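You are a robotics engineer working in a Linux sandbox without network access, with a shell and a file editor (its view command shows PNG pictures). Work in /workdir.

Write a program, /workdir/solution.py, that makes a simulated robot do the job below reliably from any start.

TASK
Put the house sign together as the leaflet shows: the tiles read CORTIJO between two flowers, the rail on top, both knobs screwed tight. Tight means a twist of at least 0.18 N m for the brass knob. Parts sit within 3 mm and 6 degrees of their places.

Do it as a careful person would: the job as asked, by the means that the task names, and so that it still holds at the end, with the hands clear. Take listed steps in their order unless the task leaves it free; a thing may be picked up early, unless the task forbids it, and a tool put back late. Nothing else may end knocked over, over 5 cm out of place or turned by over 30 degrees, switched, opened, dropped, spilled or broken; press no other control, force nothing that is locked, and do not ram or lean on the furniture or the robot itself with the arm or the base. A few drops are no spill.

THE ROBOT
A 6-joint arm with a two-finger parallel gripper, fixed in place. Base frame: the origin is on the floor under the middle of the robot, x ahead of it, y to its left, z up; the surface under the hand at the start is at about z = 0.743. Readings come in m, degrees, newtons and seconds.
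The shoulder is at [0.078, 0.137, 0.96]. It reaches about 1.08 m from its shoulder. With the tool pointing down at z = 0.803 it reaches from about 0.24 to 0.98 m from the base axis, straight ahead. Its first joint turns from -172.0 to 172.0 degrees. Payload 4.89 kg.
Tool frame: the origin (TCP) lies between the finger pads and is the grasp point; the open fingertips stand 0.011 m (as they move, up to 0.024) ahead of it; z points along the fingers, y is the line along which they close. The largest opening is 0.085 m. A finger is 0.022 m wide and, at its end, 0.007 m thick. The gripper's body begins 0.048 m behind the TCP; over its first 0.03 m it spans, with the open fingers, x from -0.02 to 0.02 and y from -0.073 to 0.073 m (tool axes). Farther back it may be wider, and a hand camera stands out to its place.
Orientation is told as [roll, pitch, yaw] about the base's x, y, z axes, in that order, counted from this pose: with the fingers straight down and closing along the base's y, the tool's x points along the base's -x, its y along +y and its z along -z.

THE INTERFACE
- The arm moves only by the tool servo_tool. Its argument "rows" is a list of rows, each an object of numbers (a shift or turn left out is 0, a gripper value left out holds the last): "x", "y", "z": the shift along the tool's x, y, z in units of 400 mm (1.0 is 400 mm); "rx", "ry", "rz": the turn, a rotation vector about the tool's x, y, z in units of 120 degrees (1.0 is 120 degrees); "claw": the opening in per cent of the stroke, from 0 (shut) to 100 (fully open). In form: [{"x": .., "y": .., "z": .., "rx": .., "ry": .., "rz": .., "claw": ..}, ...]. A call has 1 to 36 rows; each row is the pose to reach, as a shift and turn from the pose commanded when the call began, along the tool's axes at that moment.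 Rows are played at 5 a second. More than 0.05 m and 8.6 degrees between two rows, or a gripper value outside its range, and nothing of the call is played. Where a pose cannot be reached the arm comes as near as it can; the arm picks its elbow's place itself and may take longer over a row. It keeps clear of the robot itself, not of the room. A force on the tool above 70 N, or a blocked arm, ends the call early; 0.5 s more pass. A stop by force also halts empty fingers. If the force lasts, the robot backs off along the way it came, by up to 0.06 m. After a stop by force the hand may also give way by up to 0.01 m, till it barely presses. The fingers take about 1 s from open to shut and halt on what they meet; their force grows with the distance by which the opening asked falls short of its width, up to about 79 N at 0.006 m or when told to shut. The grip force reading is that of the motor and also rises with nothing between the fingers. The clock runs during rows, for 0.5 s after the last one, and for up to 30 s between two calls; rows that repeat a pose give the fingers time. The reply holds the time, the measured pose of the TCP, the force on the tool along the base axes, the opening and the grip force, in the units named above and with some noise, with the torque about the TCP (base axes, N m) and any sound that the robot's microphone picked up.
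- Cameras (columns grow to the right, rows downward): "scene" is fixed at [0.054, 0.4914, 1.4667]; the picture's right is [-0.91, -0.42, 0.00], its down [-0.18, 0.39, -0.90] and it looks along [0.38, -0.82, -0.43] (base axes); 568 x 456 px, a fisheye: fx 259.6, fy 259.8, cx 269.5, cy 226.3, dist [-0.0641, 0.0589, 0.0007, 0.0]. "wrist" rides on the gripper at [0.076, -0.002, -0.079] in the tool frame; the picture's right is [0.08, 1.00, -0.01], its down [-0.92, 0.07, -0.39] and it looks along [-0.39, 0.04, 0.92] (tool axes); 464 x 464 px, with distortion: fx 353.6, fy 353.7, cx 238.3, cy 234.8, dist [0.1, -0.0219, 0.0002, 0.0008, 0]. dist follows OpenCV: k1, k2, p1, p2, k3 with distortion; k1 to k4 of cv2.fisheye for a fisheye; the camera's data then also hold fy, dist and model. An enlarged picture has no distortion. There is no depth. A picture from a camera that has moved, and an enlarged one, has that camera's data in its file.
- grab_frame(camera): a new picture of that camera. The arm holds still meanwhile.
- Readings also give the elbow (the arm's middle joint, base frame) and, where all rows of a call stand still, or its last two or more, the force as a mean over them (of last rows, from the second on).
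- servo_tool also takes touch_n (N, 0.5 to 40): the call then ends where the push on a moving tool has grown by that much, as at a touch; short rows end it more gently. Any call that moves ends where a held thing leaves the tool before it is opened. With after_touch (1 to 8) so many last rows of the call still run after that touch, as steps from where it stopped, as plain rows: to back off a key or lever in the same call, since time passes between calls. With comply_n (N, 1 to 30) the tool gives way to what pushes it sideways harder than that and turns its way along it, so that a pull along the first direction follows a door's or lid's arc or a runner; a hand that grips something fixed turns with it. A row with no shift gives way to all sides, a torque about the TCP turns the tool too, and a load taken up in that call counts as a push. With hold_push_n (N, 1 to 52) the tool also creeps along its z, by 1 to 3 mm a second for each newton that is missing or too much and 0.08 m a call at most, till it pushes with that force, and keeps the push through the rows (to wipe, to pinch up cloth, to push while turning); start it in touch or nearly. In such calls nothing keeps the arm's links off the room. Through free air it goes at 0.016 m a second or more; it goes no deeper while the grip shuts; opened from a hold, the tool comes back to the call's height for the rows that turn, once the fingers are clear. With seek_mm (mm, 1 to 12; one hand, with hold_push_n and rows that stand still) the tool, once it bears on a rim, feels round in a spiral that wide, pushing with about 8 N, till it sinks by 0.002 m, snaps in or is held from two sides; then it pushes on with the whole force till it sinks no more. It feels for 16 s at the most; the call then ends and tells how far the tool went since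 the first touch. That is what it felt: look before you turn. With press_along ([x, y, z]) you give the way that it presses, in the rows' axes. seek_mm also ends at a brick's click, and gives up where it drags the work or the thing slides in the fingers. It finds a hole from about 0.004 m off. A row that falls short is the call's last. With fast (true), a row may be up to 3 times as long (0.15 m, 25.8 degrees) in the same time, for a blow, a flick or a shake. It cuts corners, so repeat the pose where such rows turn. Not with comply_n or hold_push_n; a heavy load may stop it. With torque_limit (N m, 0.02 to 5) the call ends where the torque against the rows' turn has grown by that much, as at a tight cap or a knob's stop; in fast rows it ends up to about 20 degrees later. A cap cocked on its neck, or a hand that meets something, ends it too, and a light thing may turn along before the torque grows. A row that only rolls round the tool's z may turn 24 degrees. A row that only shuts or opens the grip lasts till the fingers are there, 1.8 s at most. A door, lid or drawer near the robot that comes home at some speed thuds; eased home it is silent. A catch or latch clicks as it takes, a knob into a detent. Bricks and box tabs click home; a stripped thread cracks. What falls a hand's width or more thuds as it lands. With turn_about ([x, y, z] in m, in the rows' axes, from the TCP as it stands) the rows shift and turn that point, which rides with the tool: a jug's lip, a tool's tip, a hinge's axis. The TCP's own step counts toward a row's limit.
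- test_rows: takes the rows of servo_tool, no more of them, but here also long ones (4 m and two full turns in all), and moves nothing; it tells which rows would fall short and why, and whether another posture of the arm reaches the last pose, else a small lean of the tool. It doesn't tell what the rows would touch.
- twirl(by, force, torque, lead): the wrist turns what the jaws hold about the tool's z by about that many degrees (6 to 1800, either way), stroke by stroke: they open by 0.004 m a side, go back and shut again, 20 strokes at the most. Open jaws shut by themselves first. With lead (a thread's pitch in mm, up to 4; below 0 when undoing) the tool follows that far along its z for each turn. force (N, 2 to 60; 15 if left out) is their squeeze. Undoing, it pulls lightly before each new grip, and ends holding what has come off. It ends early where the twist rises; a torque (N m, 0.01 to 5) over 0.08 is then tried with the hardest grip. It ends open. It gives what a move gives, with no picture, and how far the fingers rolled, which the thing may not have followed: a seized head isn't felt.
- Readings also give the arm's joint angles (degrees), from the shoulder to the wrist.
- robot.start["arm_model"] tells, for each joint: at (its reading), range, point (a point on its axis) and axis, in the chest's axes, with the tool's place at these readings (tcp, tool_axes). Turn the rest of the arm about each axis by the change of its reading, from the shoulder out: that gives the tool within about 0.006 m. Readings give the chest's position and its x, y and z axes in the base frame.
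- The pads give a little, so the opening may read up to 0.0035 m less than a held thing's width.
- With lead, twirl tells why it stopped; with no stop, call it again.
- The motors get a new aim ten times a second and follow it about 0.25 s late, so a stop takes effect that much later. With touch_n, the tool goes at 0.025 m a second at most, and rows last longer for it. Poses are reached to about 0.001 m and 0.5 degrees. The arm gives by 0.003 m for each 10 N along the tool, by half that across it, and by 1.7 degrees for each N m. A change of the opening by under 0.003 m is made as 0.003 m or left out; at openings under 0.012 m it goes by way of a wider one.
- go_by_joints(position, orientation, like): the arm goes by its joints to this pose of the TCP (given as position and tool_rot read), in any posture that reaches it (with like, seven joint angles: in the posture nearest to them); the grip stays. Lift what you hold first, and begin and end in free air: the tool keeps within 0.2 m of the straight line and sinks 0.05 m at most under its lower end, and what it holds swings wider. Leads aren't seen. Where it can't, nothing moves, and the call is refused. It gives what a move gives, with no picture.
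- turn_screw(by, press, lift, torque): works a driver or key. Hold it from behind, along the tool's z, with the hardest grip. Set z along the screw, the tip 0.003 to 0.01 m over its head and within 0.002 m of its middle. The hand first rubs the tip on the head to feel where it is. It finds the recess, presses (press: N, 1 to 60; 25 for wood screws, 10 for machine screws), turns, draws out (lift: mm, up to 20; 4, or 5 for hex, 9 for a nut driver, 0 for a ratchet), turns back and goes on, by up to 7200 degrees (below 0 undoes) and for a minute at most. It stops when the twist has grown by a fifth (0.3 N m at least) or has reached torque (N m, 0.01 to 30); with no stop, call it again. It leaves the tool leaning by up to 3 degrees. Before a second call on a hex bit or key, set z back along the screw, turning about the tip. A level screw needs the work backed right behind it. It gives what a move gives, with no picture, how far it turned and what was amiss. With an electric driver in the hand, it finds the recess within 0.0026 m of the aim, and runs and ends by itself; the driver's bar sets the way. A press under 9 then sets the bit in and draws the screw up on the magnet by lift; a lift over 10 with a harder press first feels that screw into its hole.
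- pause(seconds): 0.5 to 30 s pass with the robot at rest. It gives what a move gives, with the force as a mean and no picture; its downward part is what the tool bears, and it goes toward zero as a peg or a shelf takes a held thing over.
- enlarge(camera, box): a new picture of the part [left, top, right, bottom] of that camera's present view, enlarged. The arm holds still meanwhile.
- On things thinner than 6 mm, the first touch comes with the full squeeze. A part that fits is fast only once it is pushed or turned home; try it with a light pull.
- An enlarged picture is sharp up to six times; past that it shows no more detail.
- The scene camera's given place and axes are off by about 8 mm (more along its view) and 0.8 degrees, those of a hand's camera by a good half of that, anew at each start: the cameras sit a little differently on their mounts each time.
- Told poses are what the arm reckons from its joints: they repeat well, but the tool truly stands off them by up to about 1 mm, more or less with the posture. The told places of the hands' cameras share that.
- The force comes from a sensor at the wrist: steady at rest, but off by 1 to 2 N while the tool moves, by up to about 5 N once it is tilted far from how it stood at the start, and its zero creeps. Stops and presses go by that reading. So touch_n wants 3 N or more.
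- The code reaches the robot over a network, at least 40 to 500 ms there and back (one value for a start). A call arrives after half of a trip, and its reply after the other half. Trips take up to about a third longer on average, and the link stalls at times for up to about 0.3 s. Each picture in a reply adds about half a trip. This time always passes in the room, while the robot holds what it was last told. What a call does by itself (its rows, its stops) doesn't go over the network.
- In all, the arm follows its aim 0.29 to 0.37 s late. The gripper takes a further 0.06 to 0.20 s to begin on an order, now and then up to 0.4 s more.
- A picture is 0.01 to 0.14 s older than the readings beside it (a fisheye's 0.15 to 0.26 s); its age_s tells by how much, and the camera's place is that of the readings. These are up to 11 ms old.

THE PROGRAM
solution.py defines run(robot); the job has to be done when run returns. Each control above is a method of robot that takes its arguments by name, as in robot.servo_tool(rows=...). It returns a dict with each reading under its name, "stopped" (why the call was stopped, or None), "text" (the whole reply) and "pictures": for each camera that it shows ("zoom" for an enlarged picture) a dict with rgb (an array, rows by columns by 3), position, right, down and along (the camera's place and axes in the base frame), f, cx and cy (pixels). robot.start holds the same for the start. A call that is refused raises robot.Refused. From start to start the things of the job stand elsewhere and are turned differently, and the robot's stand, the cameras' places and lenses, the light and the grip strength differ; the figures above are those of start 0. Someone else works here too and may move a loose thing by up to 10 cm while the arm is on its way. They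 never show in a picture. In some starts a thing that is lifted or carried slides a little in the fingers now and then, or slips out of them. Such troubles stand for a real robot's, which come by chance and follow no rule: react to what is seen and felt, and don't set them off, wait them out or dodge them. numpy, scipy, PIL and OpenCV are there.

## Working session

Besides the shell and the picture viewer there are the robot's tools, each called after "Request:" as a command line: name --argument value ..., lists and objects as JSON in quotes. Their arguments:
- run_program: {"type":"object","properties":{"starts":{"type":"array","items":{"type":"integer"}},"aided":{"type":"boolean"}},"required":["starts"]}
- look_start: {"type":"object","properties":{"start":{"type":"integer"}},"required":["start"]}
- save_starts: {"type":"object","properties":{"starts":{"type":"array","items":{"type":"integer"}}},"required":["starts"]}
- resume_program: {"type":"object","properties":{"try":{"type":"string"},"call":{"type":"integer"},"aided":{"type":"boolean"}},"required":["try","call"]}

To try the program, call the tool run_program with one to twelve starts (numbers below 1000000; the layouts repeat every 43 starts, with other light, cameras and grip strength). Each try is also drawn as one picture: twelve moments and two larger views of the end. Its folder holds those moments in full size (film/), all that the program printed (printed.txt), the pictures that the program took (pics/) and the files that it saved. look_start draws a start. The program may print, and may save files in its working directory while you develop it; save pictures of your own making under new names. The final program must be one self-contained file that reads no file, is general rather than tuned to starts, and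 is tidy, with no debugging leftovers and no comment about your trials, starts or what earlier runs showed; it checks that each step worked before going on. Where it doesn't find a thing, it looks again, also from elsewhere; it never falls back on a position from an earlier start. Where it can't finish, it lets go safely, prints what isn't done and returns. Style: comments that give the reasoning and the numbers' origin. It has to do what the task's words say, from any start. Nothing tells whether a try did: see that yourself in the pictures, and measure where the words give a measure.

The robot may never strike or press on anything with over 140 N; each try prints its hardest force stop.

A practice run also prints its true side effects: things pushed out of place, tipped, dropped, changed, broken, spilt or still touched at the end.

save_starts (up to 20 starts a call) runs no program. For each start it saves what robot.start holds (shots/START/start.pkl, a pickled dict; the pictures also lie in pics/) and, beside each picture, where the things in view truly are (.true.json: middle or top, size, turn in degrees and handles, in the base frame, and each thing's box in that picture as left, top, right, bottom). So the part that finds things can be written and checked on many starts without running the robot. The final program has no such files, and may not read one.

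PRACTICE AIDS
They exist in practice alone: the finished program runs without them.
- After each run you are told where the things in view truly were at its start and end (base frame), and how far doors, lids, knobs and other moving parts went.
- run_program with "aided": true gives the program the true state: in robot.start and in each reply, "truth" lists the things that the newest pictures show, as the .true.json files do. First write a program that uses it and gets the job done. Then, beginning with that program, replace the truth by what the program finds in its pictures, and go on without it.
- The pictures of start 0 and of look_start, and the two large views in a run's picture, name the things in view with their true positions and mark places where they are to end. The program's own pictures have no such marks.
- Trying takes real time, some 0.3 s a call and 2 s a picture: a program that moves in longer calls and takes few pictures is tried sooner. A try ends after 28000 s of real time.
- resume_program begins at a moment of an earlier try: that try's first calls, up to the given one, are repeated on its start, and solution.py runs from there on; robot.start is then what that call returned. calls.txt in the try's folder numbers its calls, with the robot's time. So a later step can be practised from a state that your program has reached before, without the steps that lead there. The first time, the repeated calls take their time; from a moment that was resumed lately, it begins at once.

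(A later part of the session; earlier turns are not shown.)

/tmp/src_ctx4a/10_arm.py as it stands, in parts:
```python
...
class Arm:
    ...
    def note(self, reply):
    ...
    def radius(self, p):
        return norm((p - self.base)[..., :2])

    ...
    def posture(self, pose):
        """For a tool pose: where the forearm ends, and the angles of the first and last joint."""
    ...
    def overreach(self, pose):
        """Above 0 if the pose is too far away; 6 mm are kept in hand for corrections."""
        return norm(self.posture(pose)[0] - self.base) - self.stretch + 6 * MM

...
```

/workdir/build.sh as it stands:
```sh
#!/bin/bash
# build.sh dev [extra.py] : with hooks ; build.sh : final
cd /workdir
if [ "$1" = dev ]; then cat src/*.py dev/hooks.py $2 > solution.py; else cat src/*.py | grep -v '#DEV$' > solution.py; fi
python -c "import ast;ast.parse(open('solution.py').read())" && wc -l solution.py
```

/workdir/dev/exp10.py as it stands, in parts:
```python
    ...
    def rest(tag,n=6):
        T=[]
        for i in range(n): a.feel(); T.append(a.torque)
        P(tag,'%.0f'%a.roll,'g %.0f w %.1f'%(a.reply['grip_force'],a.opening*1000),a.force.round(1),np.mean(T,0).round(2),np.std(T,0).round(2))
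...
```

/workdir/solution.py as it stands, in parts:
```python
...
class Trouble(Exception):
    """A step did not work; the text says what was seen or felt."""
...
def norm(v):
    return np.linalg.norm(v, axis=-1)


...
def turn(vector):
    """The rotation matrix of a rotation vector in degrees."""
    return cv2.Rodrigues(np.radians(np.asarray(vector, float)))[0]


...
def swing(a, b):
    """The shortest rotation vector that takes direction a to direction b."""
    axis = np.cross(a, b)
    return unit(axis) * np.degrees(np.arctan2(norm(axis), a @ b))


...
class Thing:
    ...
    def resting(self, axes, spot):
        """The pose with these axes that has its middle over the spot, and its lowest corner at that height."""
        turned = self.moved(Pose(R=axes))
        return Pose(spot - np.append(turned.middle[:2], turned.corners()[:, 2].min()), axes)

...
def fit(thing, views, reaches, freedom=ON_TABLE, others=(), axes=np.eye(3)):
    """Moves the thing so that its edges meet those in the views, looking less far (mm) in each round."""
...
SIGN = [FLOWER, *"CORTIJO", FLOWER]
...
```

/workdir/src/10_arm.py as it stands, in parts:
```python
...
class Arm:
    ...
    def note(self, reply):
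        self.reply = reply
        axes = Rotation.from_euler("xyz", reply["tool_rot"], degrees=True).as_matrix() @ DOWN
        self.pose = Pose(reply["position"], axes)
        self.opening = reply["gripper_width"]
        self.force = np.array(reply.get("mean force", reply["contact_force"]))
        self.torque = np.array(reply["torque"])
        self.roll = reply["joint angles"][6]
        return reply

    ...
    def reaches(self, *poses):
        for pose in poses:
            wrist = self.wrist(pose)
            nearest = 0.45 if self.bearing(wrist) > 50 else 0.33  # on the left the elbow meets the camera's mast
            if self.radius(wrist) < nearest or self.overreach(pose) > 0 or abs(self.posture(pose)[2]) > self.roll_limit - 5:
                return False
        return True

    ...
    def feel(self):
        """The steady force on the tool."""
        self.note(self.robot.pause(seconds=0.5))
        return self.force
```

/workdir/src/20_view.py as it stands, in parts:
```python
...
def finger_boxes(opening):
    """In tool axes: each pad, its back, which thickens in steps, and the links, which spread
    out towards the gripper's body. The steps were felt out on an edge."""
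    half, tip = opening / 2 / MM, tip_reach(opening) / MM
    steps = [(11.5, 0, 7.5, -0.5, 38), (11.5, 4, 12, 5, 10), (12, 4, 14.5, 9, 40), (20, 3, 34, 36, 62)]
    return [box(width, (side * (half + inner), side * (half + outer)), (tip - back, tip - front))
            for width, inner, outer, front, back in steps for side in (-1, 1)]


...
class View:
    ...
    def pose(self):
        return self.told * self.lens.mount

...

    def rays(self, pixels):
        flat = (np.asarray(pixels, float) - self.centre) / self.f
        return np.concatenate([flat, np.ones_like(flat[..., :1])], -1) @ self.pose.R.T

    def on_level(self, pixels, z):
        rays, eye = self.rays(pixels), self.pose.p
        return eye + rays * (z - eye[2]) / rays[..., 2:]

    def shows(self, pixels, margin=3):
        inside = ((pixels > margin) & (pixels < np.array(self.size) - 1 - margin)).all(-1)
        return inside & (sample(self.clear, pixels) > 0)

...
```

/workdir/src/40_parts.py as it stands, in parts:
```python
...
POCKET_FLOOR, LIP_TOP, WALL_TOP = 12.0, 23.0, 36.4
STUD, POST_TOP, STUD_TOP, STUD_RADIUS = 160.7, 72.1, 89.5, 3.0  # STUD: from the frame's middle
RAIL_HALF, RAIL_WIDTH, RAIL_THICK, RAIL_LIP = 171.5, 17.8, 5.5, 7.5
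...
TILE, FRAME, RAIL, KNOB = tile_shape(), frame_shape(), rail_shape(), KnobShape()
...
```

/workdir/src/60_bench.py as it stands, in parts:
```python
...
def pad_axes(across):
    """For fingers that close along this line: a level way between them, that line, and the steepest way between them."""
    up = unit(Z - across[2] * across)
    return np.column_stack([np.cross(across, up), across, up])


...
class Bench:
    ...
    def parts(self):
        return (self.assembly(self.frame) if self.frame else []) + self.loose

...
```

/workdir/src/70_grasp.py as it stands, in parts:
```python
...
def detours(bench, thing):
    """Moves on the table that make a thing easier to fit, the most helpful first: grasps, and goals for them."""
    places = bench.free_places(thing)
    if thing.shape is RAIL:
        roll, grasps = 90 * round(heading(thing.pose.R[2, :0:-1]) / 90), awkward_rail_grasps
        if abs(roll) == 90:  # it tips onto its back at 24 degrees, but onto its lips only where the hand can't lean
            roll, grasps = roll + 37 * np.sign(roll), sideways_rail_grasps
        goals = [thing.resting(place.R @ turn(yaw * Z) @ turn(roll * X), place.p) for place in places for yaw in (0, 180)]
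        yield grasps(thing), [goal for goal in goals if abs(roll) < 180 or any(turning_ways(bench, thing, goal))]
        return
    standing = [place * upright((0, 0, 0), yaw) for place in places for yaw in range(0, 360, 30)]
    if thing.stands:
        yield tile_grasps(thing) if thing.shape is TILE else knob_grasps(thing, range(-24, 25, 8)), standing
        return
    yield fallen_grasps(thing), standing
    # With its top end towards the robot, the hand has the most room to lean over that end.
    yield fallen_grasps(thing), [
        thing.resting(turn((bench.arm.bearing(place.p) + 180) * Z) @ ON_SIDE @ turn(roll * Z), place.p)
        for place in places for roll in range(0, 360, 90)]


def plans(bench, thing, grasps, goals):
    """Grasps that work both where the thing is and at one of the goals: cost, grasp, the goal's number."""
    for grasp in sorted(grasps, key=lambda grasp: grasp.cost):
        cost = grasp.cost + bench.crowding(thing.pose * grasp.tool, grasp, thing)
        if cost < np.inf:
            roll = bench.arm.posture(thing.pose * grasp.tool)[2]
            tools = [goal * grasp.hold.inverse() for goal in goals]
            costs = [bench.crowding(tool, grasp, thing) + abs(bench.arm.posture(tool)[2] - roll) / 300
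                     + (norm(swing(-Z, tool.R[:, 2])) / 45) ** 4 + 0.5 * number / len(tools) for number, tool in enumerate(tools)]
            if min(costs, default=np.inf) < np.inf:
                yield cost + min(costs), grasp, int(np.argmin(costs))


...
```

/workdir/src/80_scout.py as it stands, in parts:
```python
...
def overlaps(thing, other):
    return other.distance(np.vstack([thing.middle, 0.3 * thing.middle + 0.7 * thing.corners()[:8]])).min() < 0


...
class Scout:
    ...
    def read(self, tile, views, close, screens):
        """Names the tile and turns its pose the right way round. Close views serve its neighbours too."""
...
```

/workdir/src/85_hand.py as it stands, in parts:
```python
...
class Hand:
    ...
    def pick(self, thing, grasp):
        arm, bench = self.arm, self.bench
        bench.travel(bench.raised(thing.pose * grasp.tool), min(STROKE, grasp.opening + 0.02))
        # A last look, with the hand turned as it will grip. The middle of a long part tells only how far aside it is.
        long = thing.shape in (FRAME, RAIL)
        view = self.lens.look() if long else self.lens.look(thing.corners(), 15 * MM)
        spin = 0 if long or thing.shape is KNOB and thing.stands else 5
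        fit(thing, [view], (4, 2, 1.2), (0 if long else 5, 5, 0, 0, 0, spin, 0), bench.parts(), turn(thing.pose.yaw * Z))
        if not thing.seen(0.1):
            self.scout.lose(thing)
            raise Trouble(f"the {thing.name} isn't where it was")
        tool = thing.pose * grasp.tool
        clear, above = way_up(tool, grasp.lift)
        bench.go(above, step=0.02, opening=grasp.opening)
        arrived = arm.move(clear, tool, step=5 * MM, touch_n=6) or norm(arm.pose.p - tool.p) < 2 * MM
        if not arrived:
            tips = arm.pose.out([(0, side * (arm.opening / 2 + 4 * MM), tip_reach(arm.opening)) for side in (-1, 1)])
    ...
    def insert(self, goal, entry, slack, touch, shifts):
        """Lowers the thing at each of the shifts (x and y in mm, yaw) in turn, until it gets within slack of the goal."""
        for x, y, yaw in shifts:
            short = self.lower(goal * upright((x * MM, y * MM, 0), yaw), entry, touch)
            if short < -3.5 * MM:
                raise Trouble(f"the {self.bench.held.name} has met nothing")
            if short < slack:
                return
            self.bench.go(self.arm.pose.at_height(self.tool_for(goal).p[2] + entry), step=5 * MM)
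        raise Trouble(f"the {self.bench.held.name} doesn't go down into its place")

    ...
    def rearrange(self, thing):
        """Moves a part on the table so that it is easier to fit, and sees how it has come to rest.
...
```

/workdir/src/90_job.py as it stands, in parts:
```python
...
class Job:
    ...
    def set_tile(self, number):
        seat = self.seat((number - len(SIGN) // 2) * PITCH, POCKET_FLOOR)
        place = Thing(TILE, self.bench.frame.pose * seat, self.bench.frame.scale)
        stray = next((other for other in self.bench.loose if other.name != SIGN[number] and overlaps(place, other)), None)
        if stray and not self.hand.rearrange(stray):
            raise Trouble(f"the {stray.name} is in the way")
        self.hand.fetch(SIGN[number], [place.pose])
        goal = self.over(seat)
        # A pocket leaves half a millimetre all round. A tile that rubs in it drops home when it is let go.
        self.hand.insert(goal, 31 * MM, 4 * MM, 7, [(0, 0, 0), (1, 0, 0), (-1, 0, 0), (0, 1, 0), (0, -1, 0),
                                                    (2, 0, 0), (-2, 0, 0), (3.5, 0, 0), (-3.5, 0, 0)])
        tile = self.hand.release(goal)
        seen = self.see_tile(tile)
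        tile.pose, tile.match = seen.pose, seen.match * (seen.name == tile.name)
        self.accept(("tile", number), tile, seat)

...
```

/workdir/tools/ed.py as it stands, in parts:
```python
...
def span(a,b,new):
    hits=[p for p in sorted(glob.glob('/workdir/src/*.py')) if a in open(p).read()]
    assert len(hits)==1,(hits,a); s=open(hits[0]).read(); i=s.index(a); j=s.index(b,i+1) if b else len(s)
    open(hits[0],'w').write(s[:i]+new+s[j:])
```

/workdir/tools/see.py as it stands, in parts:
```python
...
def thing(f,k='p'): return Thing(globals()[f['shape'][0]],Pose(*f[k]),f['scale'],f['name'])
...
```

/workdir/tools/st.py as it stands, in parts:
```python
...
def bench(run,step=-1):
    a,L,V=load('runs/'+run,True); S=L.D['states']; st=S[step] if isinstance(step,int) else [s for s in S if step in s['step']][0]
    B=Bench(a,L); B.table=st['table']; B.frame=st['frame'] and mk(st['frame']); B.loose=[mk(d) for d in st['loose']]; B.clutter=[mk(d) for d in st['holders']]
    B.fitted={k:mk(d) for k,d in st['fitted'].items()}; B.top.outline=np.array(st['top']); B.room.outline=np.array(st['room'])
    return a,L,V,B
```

```bash
cd /workdir && cat src/80_scout.py
```

```text
# ---------------------------------------------------------------- looking

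KIT = Counter([*SIGN, "frame", "rail", "knob", "knob"])

# Views that show each place within half a metre of the frame from at least three sides: the TCP's distance
# from the base, its bearing from the frame's, its height, the hand's yaw from that bearing, and its pitch.
SURVEY = [(0.62, -25, 0.35, 120, -15), (0.74, -20, 0.35, 80, -15), (0.82, 5, 0.32, 80, 5), (0.62, 5, 0.35, 80, 5),
          (0.74, 10, 0.35, 40, 5), (0.5, -20, 0.35, 40, 5), (0.5, -20, 0.35, 0, 5), (0.56, 0, 0.35, -80, 5),
          (0.56, 30, 0.35, -40, 5), (0.74, 30, 0.35, -40, 5), (0.74, 30, 0.35, -80, 5), (0.74, 5, 0.35, -80, 5),
          (0.74, -10, 0.35, -120, 5), (0.74, 25, 0.35, -165, -5)]


def slanting(yaw, degrees):
    """A line of sight that leans from straight down towards the heading yaw."""
    return pointing(yaw, degrees)[:, 2]


def best_of(things):
    return max(things, key=lambda thing: thing.match)


def showing(views, point):
    return [view for view in views if view.shows(view.project([point]))[0]]


def overlaps(thing, other):
    return other.distance(np.vstack([thing.middle, 0.3 * thing.middle + 0.7 * thing.corners()[:8]])).min() < 0


def settle(guess, views, table, others):
    """The part's best fit to close views. It counts as raised or tilted only if that
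    fits clearly better than any way of lying flat on the table."""
    def fits(poses, freedom):
        parts = [guess.moved(pose) for pose in poses]
        for reaches in (8, 4, 2, 1.2), (3, 1.5, 1):
            parts = sorted((fit(part, views, reaches, freedom, others) for part in parts),
                           key=lambda part: -part.evidence)[:3]
        return parts

    def on_table(part, axes):
        return part.resting(axes, np.append(part.middle[:2], table))

    if guess.shape is KNOB:
        ways = [np.eye(3)] + [turn(yaw * Z) @ ON_SIDE for yaw in range(0, 360, 30)]
    else:
        ways = [levelled(guess.pose.R) @ turn(roll * X) for roll in ((0, 90, 180, 270) if guess.shape is RAIL else [0])]
    flat = fits([on_table(guess, axes) for axes in ways], (10, 10, 0, 0, 0, 20, 0))
    best = flat[0]
    raised = [part.pose.shifted(rise * MM * Z) for part in flat for rise in (4, 12)]
    if guess.shape is RAIL:
        tilted = [guess.pose * Pose(R=turn(roll * X)) for roll in range(0, 360, 30)]
    else:
        ends = guess.out(np.outer(guess.shape.boxes[0][:, 2], Z))
        tilted = [guess.pose] + [guess.pose.turned(tilt * axis, end) for tilt, axis, end in
                                 product((-48, -32, -16, 16, 32, 48), guess.pose.R.T[:2], ends)]
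    for poses, freedom in ((raised, (10, 10, 8, 0, 0, 20, 0)), (raised + tilted, ANYHOW)):
        part = fits(poses, freedom)[0]
        if part.evidence > 1.3 * best.evidence and part.seen(-0.05):
            best = part
    level = best.moved(on_table(best, levelled(best.pose.R)))
    if norm(level.corners() - best.corners()).max() < 4 * MM:  # heights far out are seen up to 3 mm wrong
        best.pose = level.pose
    best.pose = best.pose.shifted(max(0, table - best.corners()[:, 2].min()) * Z)
    if best.shape is KNOB and not best.stands:
        best.pose = best.pose * upright((0, 0, 0), heading(-best.pose.R[2]))  # it is round, so its y can be level
    return best


class Scout:
    """Finds and checks the parts with the wrist camera, and keeps the bench's record of them."""

    def __init__(self, bench):
        self.bench, self.arm, self.lens = bench, bench.arm, bench.lens
        self.outlook = self.arm.wrist(self.arm.pose)
        self.bearing = None  # of the frame, once the camera is calibrated
        self.last_frame = None
        self.wood = 0.0  # the warmth of the table's colour
        self.lost = []  # things struck from the record, as they were last known

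    def inspect(self, points, line=-Z, margin=15 * MM, nearest=0.17, screens=()):
        """Looks at the points as nearly along the line as there is room for, past the screens;
        failing any such place, from where the hand is."""
        points = np.reshape(points, (-1, 3))
        bench, camera = self.bench, self.lens.at(Pose()).R
        first, floor = self.arm.bearing(points.mean(0)) - 10, bench.free_height() + tip_reach(0)
        options = []
        for yaw, pitch, row in product(range(0, 360, 15), range(-30, 31, 10), (-0.4, -0.15, 0.1, 0.3, 0.5)):
            axes = pointing(yaw, pitch)
            astray = np.degrees(np.arccos(min(1, line @ axes @ camera @ unit(np.array([0, row, 1])))))
            cost = astray / 12 + (astray / 10) ** 2 + abs(pitch) / 20 + abs(wrap(first - yaw) - self.arm.roll) / 120
            options += [(cost + distance / 0.08 + 12 * abs(row + 0.15) * margin / distance, axes, distance, row)
                        for distance in nearest * 1.22 ** np.arange(6)]
        best, least = None, np.inf
        for cost, axes, distance, row in sorted(options, key=lambda option: option[0]):
            if cost > least:
                break
            tool = self.lens.aimed(points.mean(0), axes, distance, row)
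            if floor < tool.p[2] < bench.table + 0.35 and self.arm.reaches(tool) and bench.has_room(tool):
                cost += 12 * np.mean(~in_sight(self.lens.at(tool).p, points, screens))
                if cost < least:
                    best, least = tool, cost
        if best:
            bench.travel(best, STROKE)
        return self.lens.look(points, margin)

    def glance(self, tool, *detail):
        """A picture from high up. Falling short of the pose does no harm, but meeting something does."""
        if not self.arm.move(self.arm.drawn_in(tool), opening=STROKE, rest=1) and self.arm.reply["stopped"]:
            raise Trouble(f"a move ended early: {self.arm.reply['stopped']}")
        return self.lens.look(*detail)

    def survey(self, bearing):
        tools = [Pose(self.arm.around(radius, bearing + aside, self.bench.table + height),
                      pointing(bearing + aside + yaw, pitch)) for radius, aside, height, yaw, pitch in SURVEY]
        self.bench.room.add([self.arm.base, *map(self.arm.wrist, tools)])
        return [self.glance(tool) for tool in tools]

    def spot_frame(self):
        """The frame's bearing. The hand first turns on the spot where it began, as there it is known to have room."""
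        arm, views = self.arm, []
        bearing, radius = arm.bearing(self.outlook), arm.radius(self.outlook)

        def facing(yaw):
            return Pose(wrist + arm.hand * slanting(yaw, 12), pointing(yaw, 12))

        for _ in range(4):
            wrist = arm.around(radius, bearing, TOLD_TABLE + 0.585)
            views += [self.glance(facing(bearing + yaw)) for yaw in range(-105, 106, 30)]
            for _, pose in dark_bars(views, Grid(wrist, 1.0, 6 * MM), TOLD_TABLE + 6 * MM, 0.33, 0.06, 0.04):
                if 0.4 < arm.radius(pose.p) < 1.15 and abs(arm.bearing(pose.p)) < 85:  # where the arm can work
                    view = self.glance(facing(heading(pose.p - wrist)), pose.p, 0.26)
                    frame = max((fit(Thing(FRAME, pose.at_height(TOLD_TABLE) * Pose(along * X), scale), [view],
                                     (24, 12, 6, 3), (25, 25, 0, 0, 0, 6, 0.05))
                                 for along, scale in product((-0.025, 0, 0.025), (0.95, 1.05))),
                                key=lambda frame: frame.evidence)
                    print('  spot %.2f b %.0f m %.2f e %.0f' % (_, arm.bearing(pose.p), frame.match, frame.evidence))  #DEV
                    if frame.seen() and frame.evidence > 35:  # most of it shows, and matches
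                        return arm.bearing(frame.pose.p)
            bearing, radius = bearing + np.clip(25 - bearing, -20, 20), 0.55  # towards the scene camera's field
        raise Trouble("the frame is nowhere to be seen")

    def missing(self):
        return KIT - Counter(thing.name for thing in self.bench.things())

    def missing_tiles(self):
        return [name for name in self.missing().elements() if name in SIGN]

    def lose(self, thing):
        self.bench.strike(thing)
        self.lost.append(thing)

    def first_look(self):
        """Calibrates the camera and finds the frame, and with it usually the whole kit. Returns the views."""
        arm, bench, bearing = self.arm, self.bench, self.spot_frame()
        views = self.survey(bearing)
        self.wood = np.median([warmth(view.rgb) for view in views])
        bench.table = calibrate(self.lens, views, arm.around(0.72, bearing + 5, 0))
        self.search(views, arm.around(0.76, bearing + 5, 0), 0.62)
        if not bench.frame:
            raise Trouble("what looked like the frame is something else")
        self.bearing = arm.bearing(bench.frame.pose.p)
        return views

    def look_round(self, centre, views):
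        """Adds five views from all round the place, and searches there."""
        centre = np.append(centre[:2], self.bench.table + 0.03)
        views += [self.inspect(centre, slanting(self.arm.bearing(centre) + yaw, 22), 0.2, 0.36)
                  for yaw in range(-140, 141, 70)]
        self.search(views, centre, 0.36)

    def take_stock(self):
        """Searches until the whole kit is accounted for: where the missing parts were last and
        round there, then all over the table, then from nearer round its edges."""
        arm, bench = self.arm, self.bench
        views = self.first_look() if self.bearing is None else []
        surveyed = bool(views)
        while self.lost:
            thing = self.lost.pop(0)
            if self.missing()[thing.name] and bench.frame:
                self.examine(thing)
            if self.missing()[thing.name]:
                self.look_round(thing.middle, views)
        if self.missing() and not surveyed:
            bench.travel(bench.raised(arm.pose))
            views += self.survey(self.bearing)
            bench.loose = []  # others may have moved too, or been mistaken for the missing one
            self.search(views, arm.around(0.76, self.bearing + 5, 0), 0.62)
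        for aside, radius in product((-18, 24), (0.85, 0.6)):
            if self.missing():
                self.look_round(arm.around(radius, self.bearing + aside, 0), views)
        if self.missing():
            raise Trouble("not found: " + ", ".join(self.missing().elements()))

    def search(self, views, centre, half):
        if self.missing()["frame"]:
            self.find_frame(views, Grid(centre, half + 0.05, 4 * MM))
        if not self.bench.frame:
            return
        if self.missing()["rail"]:
            self.find_rail(views, Grid(centre, half + 0.1, 3 * MM))
        # The tiles are read last: by then it is known that there is room to look at them from behind.
        grid, count = Grid(centre, half, 1.25 * MM), len(self.missing_tiles())
        tiles = self.guess_tiles(views, grid) if count else []
        if self.missing()["knob"]:
            self.find_knobs(views, grid, tiles[:count])
        self.read_tiles(tiles, count, views)
        if self.missing_tiles():
            self.find_fallen_tiles(views, grid, tiles)

    def enter(self, thing):
        self.bench.loose.append(thing)
        self.bench.note_place(thing)

    def vacant(self, thing):
        """Whether the thing could be there: not in another, and not far outside the known room."""
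        return (self.bench.room.beyond(thing.middle) < 0.3
                and not any(overlaps(thing, other) for other in self.bench.parts()))

    def on_wood(self, thing, views):
        """Whether the table shows round the thing, and not the leaflet, which has drawings of the parts.
        Paper has at most a third of the wood's warmth."""
        rim = ring(np.append(thing.middle[:2], self.bench.table), 0.05, 24)[0]
        colours = [sample(view.rgb, view.project(rim))[view.shows(view.project(rim))] for view in views]
        return np.percentile(np.append(warmth(np.concatenate(colours)), 0), 70) > 0.55 * self.wood

    def measure(self, bar, freedom=ON_TABLE, others=()):
        """Fits the frame or the rail to close views of both its ends, from straight above, where heights don't matter."""
        height = POST_TOP if bar.shape is FRAME else 0
        ends = sorted(bar.out(np.array([(-STUD, 0, height), (STUD, 0, height)]) * MM),
                      key=lambda end: norm(end - self.arm.pose.p))
        views = [self.inspect(end, margin=40 * MM) for end in ends]
        others = [other for other in others if other is not bar]
        seen = best_of(fit(bar.moved(bar.pose), views, reaches, freedom, others)
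                       for reaches in ((2.5, 1.2), (5, 2.5, 1.2), (15, 8, 4, 2, 1.2)))
        bar.pose, bar.scale, bar.match = seen.pose, seen.scale, seen.match
        return bar

    def check_frame(self):
        frame = self.bench.frame
        if not self.measure(frame, others=self.bench.things()).seen(0.1):  # iron on iron is faint
            self.lose(frame)
            raise Trouble("the frame isn't where it was")

    def find_frame(self, views, grid):
        bench, old = self.bench, self.last_frame
        scales, stretch = ([old.scale], 0) if old else ((0.92, 0.97, 1.03, 1.09), 0.04)
        for _, pose in dark_bars(views, grid, bench.table + 6 * MM, 0.33, 0.06, 0.04):
            if old and abs(wrap(pose.yaw - old.pose.yaw)) > 90:
                pose = pose.turned(180 * Z)
            guesses = [Thing(FRAME, pose.at_height(bench.table), scale, "frame") for scale in scales]
            frame = best_of(fit(guess, views, (12, 6, 3, 1.5), (15, 15, 0, 0, 0, 5, stretch), bench.assembly(guess))
                            for guess in guesses)
            if frame.seen():
                bench.note_place(frame)
                self.measure(frame, (5, 5, 0, 0, 0, 2, stretch / 4), bench.assembly(frame))
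                if not bench.fitted:
                    sides = [self.inspect(frame.out(WALL_TOP * MM * Z), slanting(frame.pose.yaw + side, 28), 0.06)
                             for side in (-90, 90)]
                    if sum(wall_evidence(frame, view) for view in views + 3 * sides) < 0:
                        frame.pose = frame.pose.turned(180 * Z)
                bench.frame = self.last_frame = frame
                return

    def find_rail(self, views, grid):
        """It lies on the table, or after a fall perhaps with one end or both on the frame."""
        bench, scale = self.bench, self.bench.frame.scale
        for height, slopes in ((RAIL_LIP, [0]), (45, [-14, 14]), (POST_TOP + RAIL_LIP, [0])):
            z = bench.table + height * MM * scale
            for _, pose in dark_bars(views, grid, z + RAIL_THICK * MM, 2 * RAIL_HALF * MM * scale, 0.016, 0.014):
                guesses = [Thing(RAIL, pose.at_height(z) * Pose(R=turn(slope * Y)), scale, "rail") for slope in slopes]
                rail = best_of(fit(guess, views, (12, 6, 3), others=bench.parts()) for guess in guesses)
                fit(rail, views, (12, 6, 3, 1.5), ANYHOW, bench.parts())
                if rail.seen(0.15) and self.vacant(rail) and self.on_wood(rail, views) and self.examine(rail):
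                    return

    def guess_tiles(self, views, grid):
        """Tiles are told by their tops. They count as found only once their faces have been read."""
        scale, foot = self.bench.frame.scale, self.bench.table + 5.5 * MM  # in a holder
        tops = rectangles(views, grid, foot + TILE_HEIGHT * MM * scale, TILE_WIDTH * MM * scale,
                          TILE_THICK * MM * scale, 20)
        guesses = [fit(Thing(TILE, pose.at_height(foot), scale), showing(views, pose.p), (4, 2, 1.2), AT_ANY_HEIGHT)
                   for _, pose in tops]
        return [tile for tile in guesses if tile.seen() and self.vacant(tile)]

    def read_tiles(self, guesses, count, views):
        bench, close, likely = self.bench, [], guesses[:count]
        for tile in 2 * likely + guesses[count:count + 2]:  # a second round profits from the views of the first
            if self.missing_tiles() and self.vacant(tile):
                self.read(tile, views, close, bench.things() + [other for other in likely if not overlaps(tile, other)])
                if self.missing()[tile.name]:
                    self.enter(tile)
                    bench.clutter.append(Thing(HOLDER, tile.pose.at_height(bench.table), tile.scale))

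    def read(self, tile, views, close, screens):
        """Names the tile and turns its pose the right way round. Close views serve its neighbours too."""
        if tile.into(self.arm.base)[1] > 0:
            tile.pose = tile.pose.turned(180 * Z)  # the side towards the robot is the easier to see
        for look in (False, False, True, True):
            if look and read_face(tile, close, screens) is None:
                close.append(self.inspect(tile.out(FACE[::12, ::15]), slanting(tile.pose.yaw + 90, 42), 0.1,
                                          screens=screens))
            fit(tile, showing(views + close, tile.middle), (2, 1.2), AT_ANY_HEIGHT, screens)
            tile.name = read_face(tile, close, screens)
            if tile.name in SIGN:
                return
            tile.pose = tile.pose.turned(180 * Z)

    def find_fallen_tiles(self, views, grid, standing):
        """They lie on a long edge, or flat, perhaps propped up on something. One that
        seems to stand but can't be read may lean, or stand on its head."""
        bench, scale, guesses = self.bench, self.bench.frame.scale, list(standing)
        tile = Thing(WHOLE_TILE, Pose(), scale)
        for roll, rise in ((0, 0), (90, 0), (90, 8), (90, 16), (90, 24)):
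            width, height = np.roll((TILE_THICK, TILE_WIDTH), roll // 90) * MM * scale
            tops = rectangles(views, grid, bench.table + rise * MM + height, TILE_HEIGHT * MM * scale, width, 8)
            guesses += [fit(tile.moved(tile.resting(top.R @ ON_SIDE @ turn(roll * Z), top.p - height * Z)),
                            showing(views, top.p), (6, 3, 1.5), ANYHOW, bench.parts()) for _, top in tops]
        likely = (guess for guess in sorted(guesses, key=lambda guess: -guess.match)
                  if self.missing_tiles() and guess.seen(0.05) and self.vacant(guess) and self.on_wood(guess, views))
        for guess in islice(likely, 3):
            self.examine(guess)

    def find_knobs(self, views, grid, tiles):
        """A knob looks round however it lies. After a fall it may also lie on a holder."""
        bench, scale, tried = self.bench, self.bench.frame.scale, list(tiles)
        for rise, count in ((0, 5), (12 * MM, 2)):
            rounds = circles(views, grid, bench.table + rise + 14 * MM * scale, 13 * MM * scale, 16)
            guesses = (Thing(KNOB, pose.at_height(bench.table + rise), scale, "knob") for _, pose in rounds
                       if all(other.distance(pose.p) > (0.02 if other.shape is TILE else 0) for other in tried))
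            for guess in islice((g for g in guesses if self.vacant(g) and self.on_wood(g, views)), count):
                tried.append(guess)
                if self.examine(guess) and not self.missing()["knob"]:
                    return

    def examine(self, guess):
        """Looks from several sides whether such a part is there, and how it lies. Enters it if so."""
        bench, centre = self.bench, guess.middle
        if guess.shape is RAIL:
            sights = [(guess.out(end * STUD * MM * X), slanting(guess.pose.yaw + side, 30))
                      for end, side in ((-1, -90), (-1, 90), (1, 90), (1, -90))]
        else:
            sights = [(centre, slanting(self.arm.bearing(centre) + yaw, 25))
                      for yaw in ((-45, 45) if guess.shape is KNOB else (-135, -45, 45, 135))]
        views = [self.inspect(point, line, 45 * MM, screens=bench.things()) for point, line in sights]
        part = settle(guess, views, bench.table, bench.parts())
        if part.shape in (TILE, WHOLE_TILE):
            part = self.named(part, views)
        found = part.seen() and self.missing()[part.name] and self.vacant(part)
        if found:
            self.enter(part)
        return found

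    def named(self, found, views):
        """The tile turned so that it reads. One that lies on its face passes for a missing one until it stands."""
        for flip in (0 * X, 180 * Z, 180 * X, 180 * Y):
            tile = found.moved(found.pose.turned(found.pose.R @ flip, found.middle))
            tile.shape = TILE if tile.stands else WHOLE_TILE
            tile.name, tile.match = read_face(tile, views, self.bench.parts()), found.match
            if tile.name in SIGN:
                return tile
        if abs(tile.pose.R[2, 1]) > 0.3 and tile.seen(-0.07):
            tile.name = self.missing_tiles()[0]
        return tile
```

```bash
cd /workdir && cat tools/ed.py && python - <<'E'
import sys
def sub(f,a,b):
    s=open('src/'+f).read(); assert s.count(a)==1,(f,a,s.count(a)); open('src/'+f,'w').write(s.replace(a,b))
sub('10_arm.py','''        self.force = np.array(reply.get("mean force", reply["contact_force"]))\n''','''        self.force = np.array(reply.get("mean force", reply["contact_force"]))  #DEV\n''')
sub('10_arm.py','''        """The steady force on the tool."""
        self.note(self.robot.pause(seconds=0.5))
        return self.force
''','''        """Takes new readings at rest."""
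        self.note(self.robot.pause(seconds=0.5))
''')
sub('10_arm.py','''            if self.radius(wrist) < nearest or self.overreach(pose) > 0 or abs(self.posture(pose)[2]) > self.roll_limit - 5:
''','''            if (self.radius(wrist) < nearest or self.overreach(pose) > 0
                    or abs(self.posture(pose)[2]) > self.roll_limit - 5):
''')
sub('20_view.py','''    def on_level(self, pixels, z):
        rays, eye = self.rays(pixels), self.pose.p
        return eye + rays * (z - eye[2]) / rays[..., 2:]

''','')
sub('20_view.py','''    """In tool axes: each pad, its back, which thickens in steps, and the links, which spread
    out towards the gripper's body. The steps were felt out on an edge."""''','''    """In tool axes, from the fingers' measured outline: each pad, its back, which thickens
    in steps, and the links, which spread out towards the gripper's body."""''')
sub('40_parts.py','STUD, POST_TOP, STUD_TOP, STUD_RADIUS = 160.7, 72.1, 89.5, 3.0','STUD, POST_TOP, STUD_TOP = 160.7, 72.1, 89.5')
sub('60_bench.py','''"""For fingers that close along this line: a level way between them, that line, and the steepest way between them."""''','''"""For fingers that close along this line: the level way between them, that line, and the steepest way."""''')
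sub('70_grasp.py','''        goals = [thing.resting(place.R @ turn(yaw * Z) @ turn(roll * X), place.p) for place in places for yaw in (0, 180)]
''','''        goals = [thing.resting(place.R @ turn(yaw * Z) @ turn(roll * X), place.p)
                 for place in places for yaw in (0, 180)]
''')
sub('70_grasp.py','''                     + (norm(swing(-Z, tool.R[:, 2])) / 45) ** 4 + 0.5 * number / len(tools) for number, tool in enumerate(tools)]
''','''                     + (norm(swing(-Z, tool.R[:, 2])) / 45) ** 4 + 0.5 * number / len(tools)
                     for number, tool in enumerate(tools)]
''')
sub('80_scout.py','''"""Fits the frame or the rail to close views of both its ends, from straight above, where heights don't matter."""''','''"""Fits the frame or the rail to close views of both its ends, from above, where heights don't matter."""''')
sub('85_hand.py','''        spin = 0 if long or thing.shape is KNOB and thing.stands else 5
        fit(thing, [view], (4, 2, 1.2), (0 if long else 5, 5, 0, 0, 0, spin, 0), bench.parts(), turn(thing.pose.yaw * Z))
''','''        along, spin = (0, 0) if long else (5, 0 if thing.shape is KNOB and thing.stands else 5)
        fit(thing, [view], (4, 2, 1.2), (along, 5, 0, 0, 0, spin, 0), bench.parts(), turn(thing.pose.yaw * Z))
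''')
sub('85_hand.py','''"""Lowers the thing at each of the shifts (x and y in mm, yaw) in turn, until it gets within slack of the goal."""''','''"""Lowers the thing at each shift (x and y in mm, yaw) in turn, until it gets within slack of the goal."""''')
sub('90_job.py','''        stray = next((other for other in self.bench.loose if other.name != SIGN[number] and overlaps(place, other)), None)
        if stray and not self.hand.rearrange(stray):
            raise Trouble(f"the {stray.name} is in the way")
''','''        strays = [other for other in self.bench.loose if other.name != SIGN[number] and overlaps(place, other)]
        if strays and not self.hand.rearrange(strays[0]):
            raise Trouble(f"the {strays[0].name} is in the way")
''')
E
./build.sh; grep -n "\.rays(" solution.py; awk 'length>120' solution.py; ./build.sh dev
```

```text
import glob
def sub(old,new,count=1):
    hits=[p for p in sorted(glob.glob('/workdir/src/*.py')+['/workdir/dev/hooks.py']) if old in open(p).read()]
    assert len(hits)==1 or (hits and count==0),(hits,old[:80])
    for p in hits:
        s=open(p).read(); assert count==0 or s.count(old)==count,(s.count(old),old[:80])
        open(p,'w').write(s.replace(old,new))
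def span(a,b,new):
    hits=[p for p in sorted(glob.glob('/workdir/src/*.py')) if a in open(p).read()]
    assert len(hits)==1,(hits,a); s=open(hits[0]).read(); i=s.index(a); j=s.index(b,i+1) if b else len(s)
    open(hits[0],'w').write(s[:i]+new+s[j:])
2139 solution.py
2239 solution.py
```

```bash
cd /workdir && python - <<'E'
import sys; sys.path.insert(0,'tools')
from ed import *
span('    def rays(self, pixels):','    def shows(','')
E
grep -n "rays" src/*.py; ./build.sh dev
```

```text
src/20_view.py:54:        column, row, z = np.broadcast_arrays(column, row, z)
src/90_job.py:88:        strays = [other for other in self.bench.loose if other.name != SIGN[number] and overlaps(place, other)]
src/90_job.py:89:        if strays and not self.hand.rearrange(strays[0]):
src/90_job.py:90:            raise Trouble(f"the {strays[0].name} is in the way")
2235 solution.py
```

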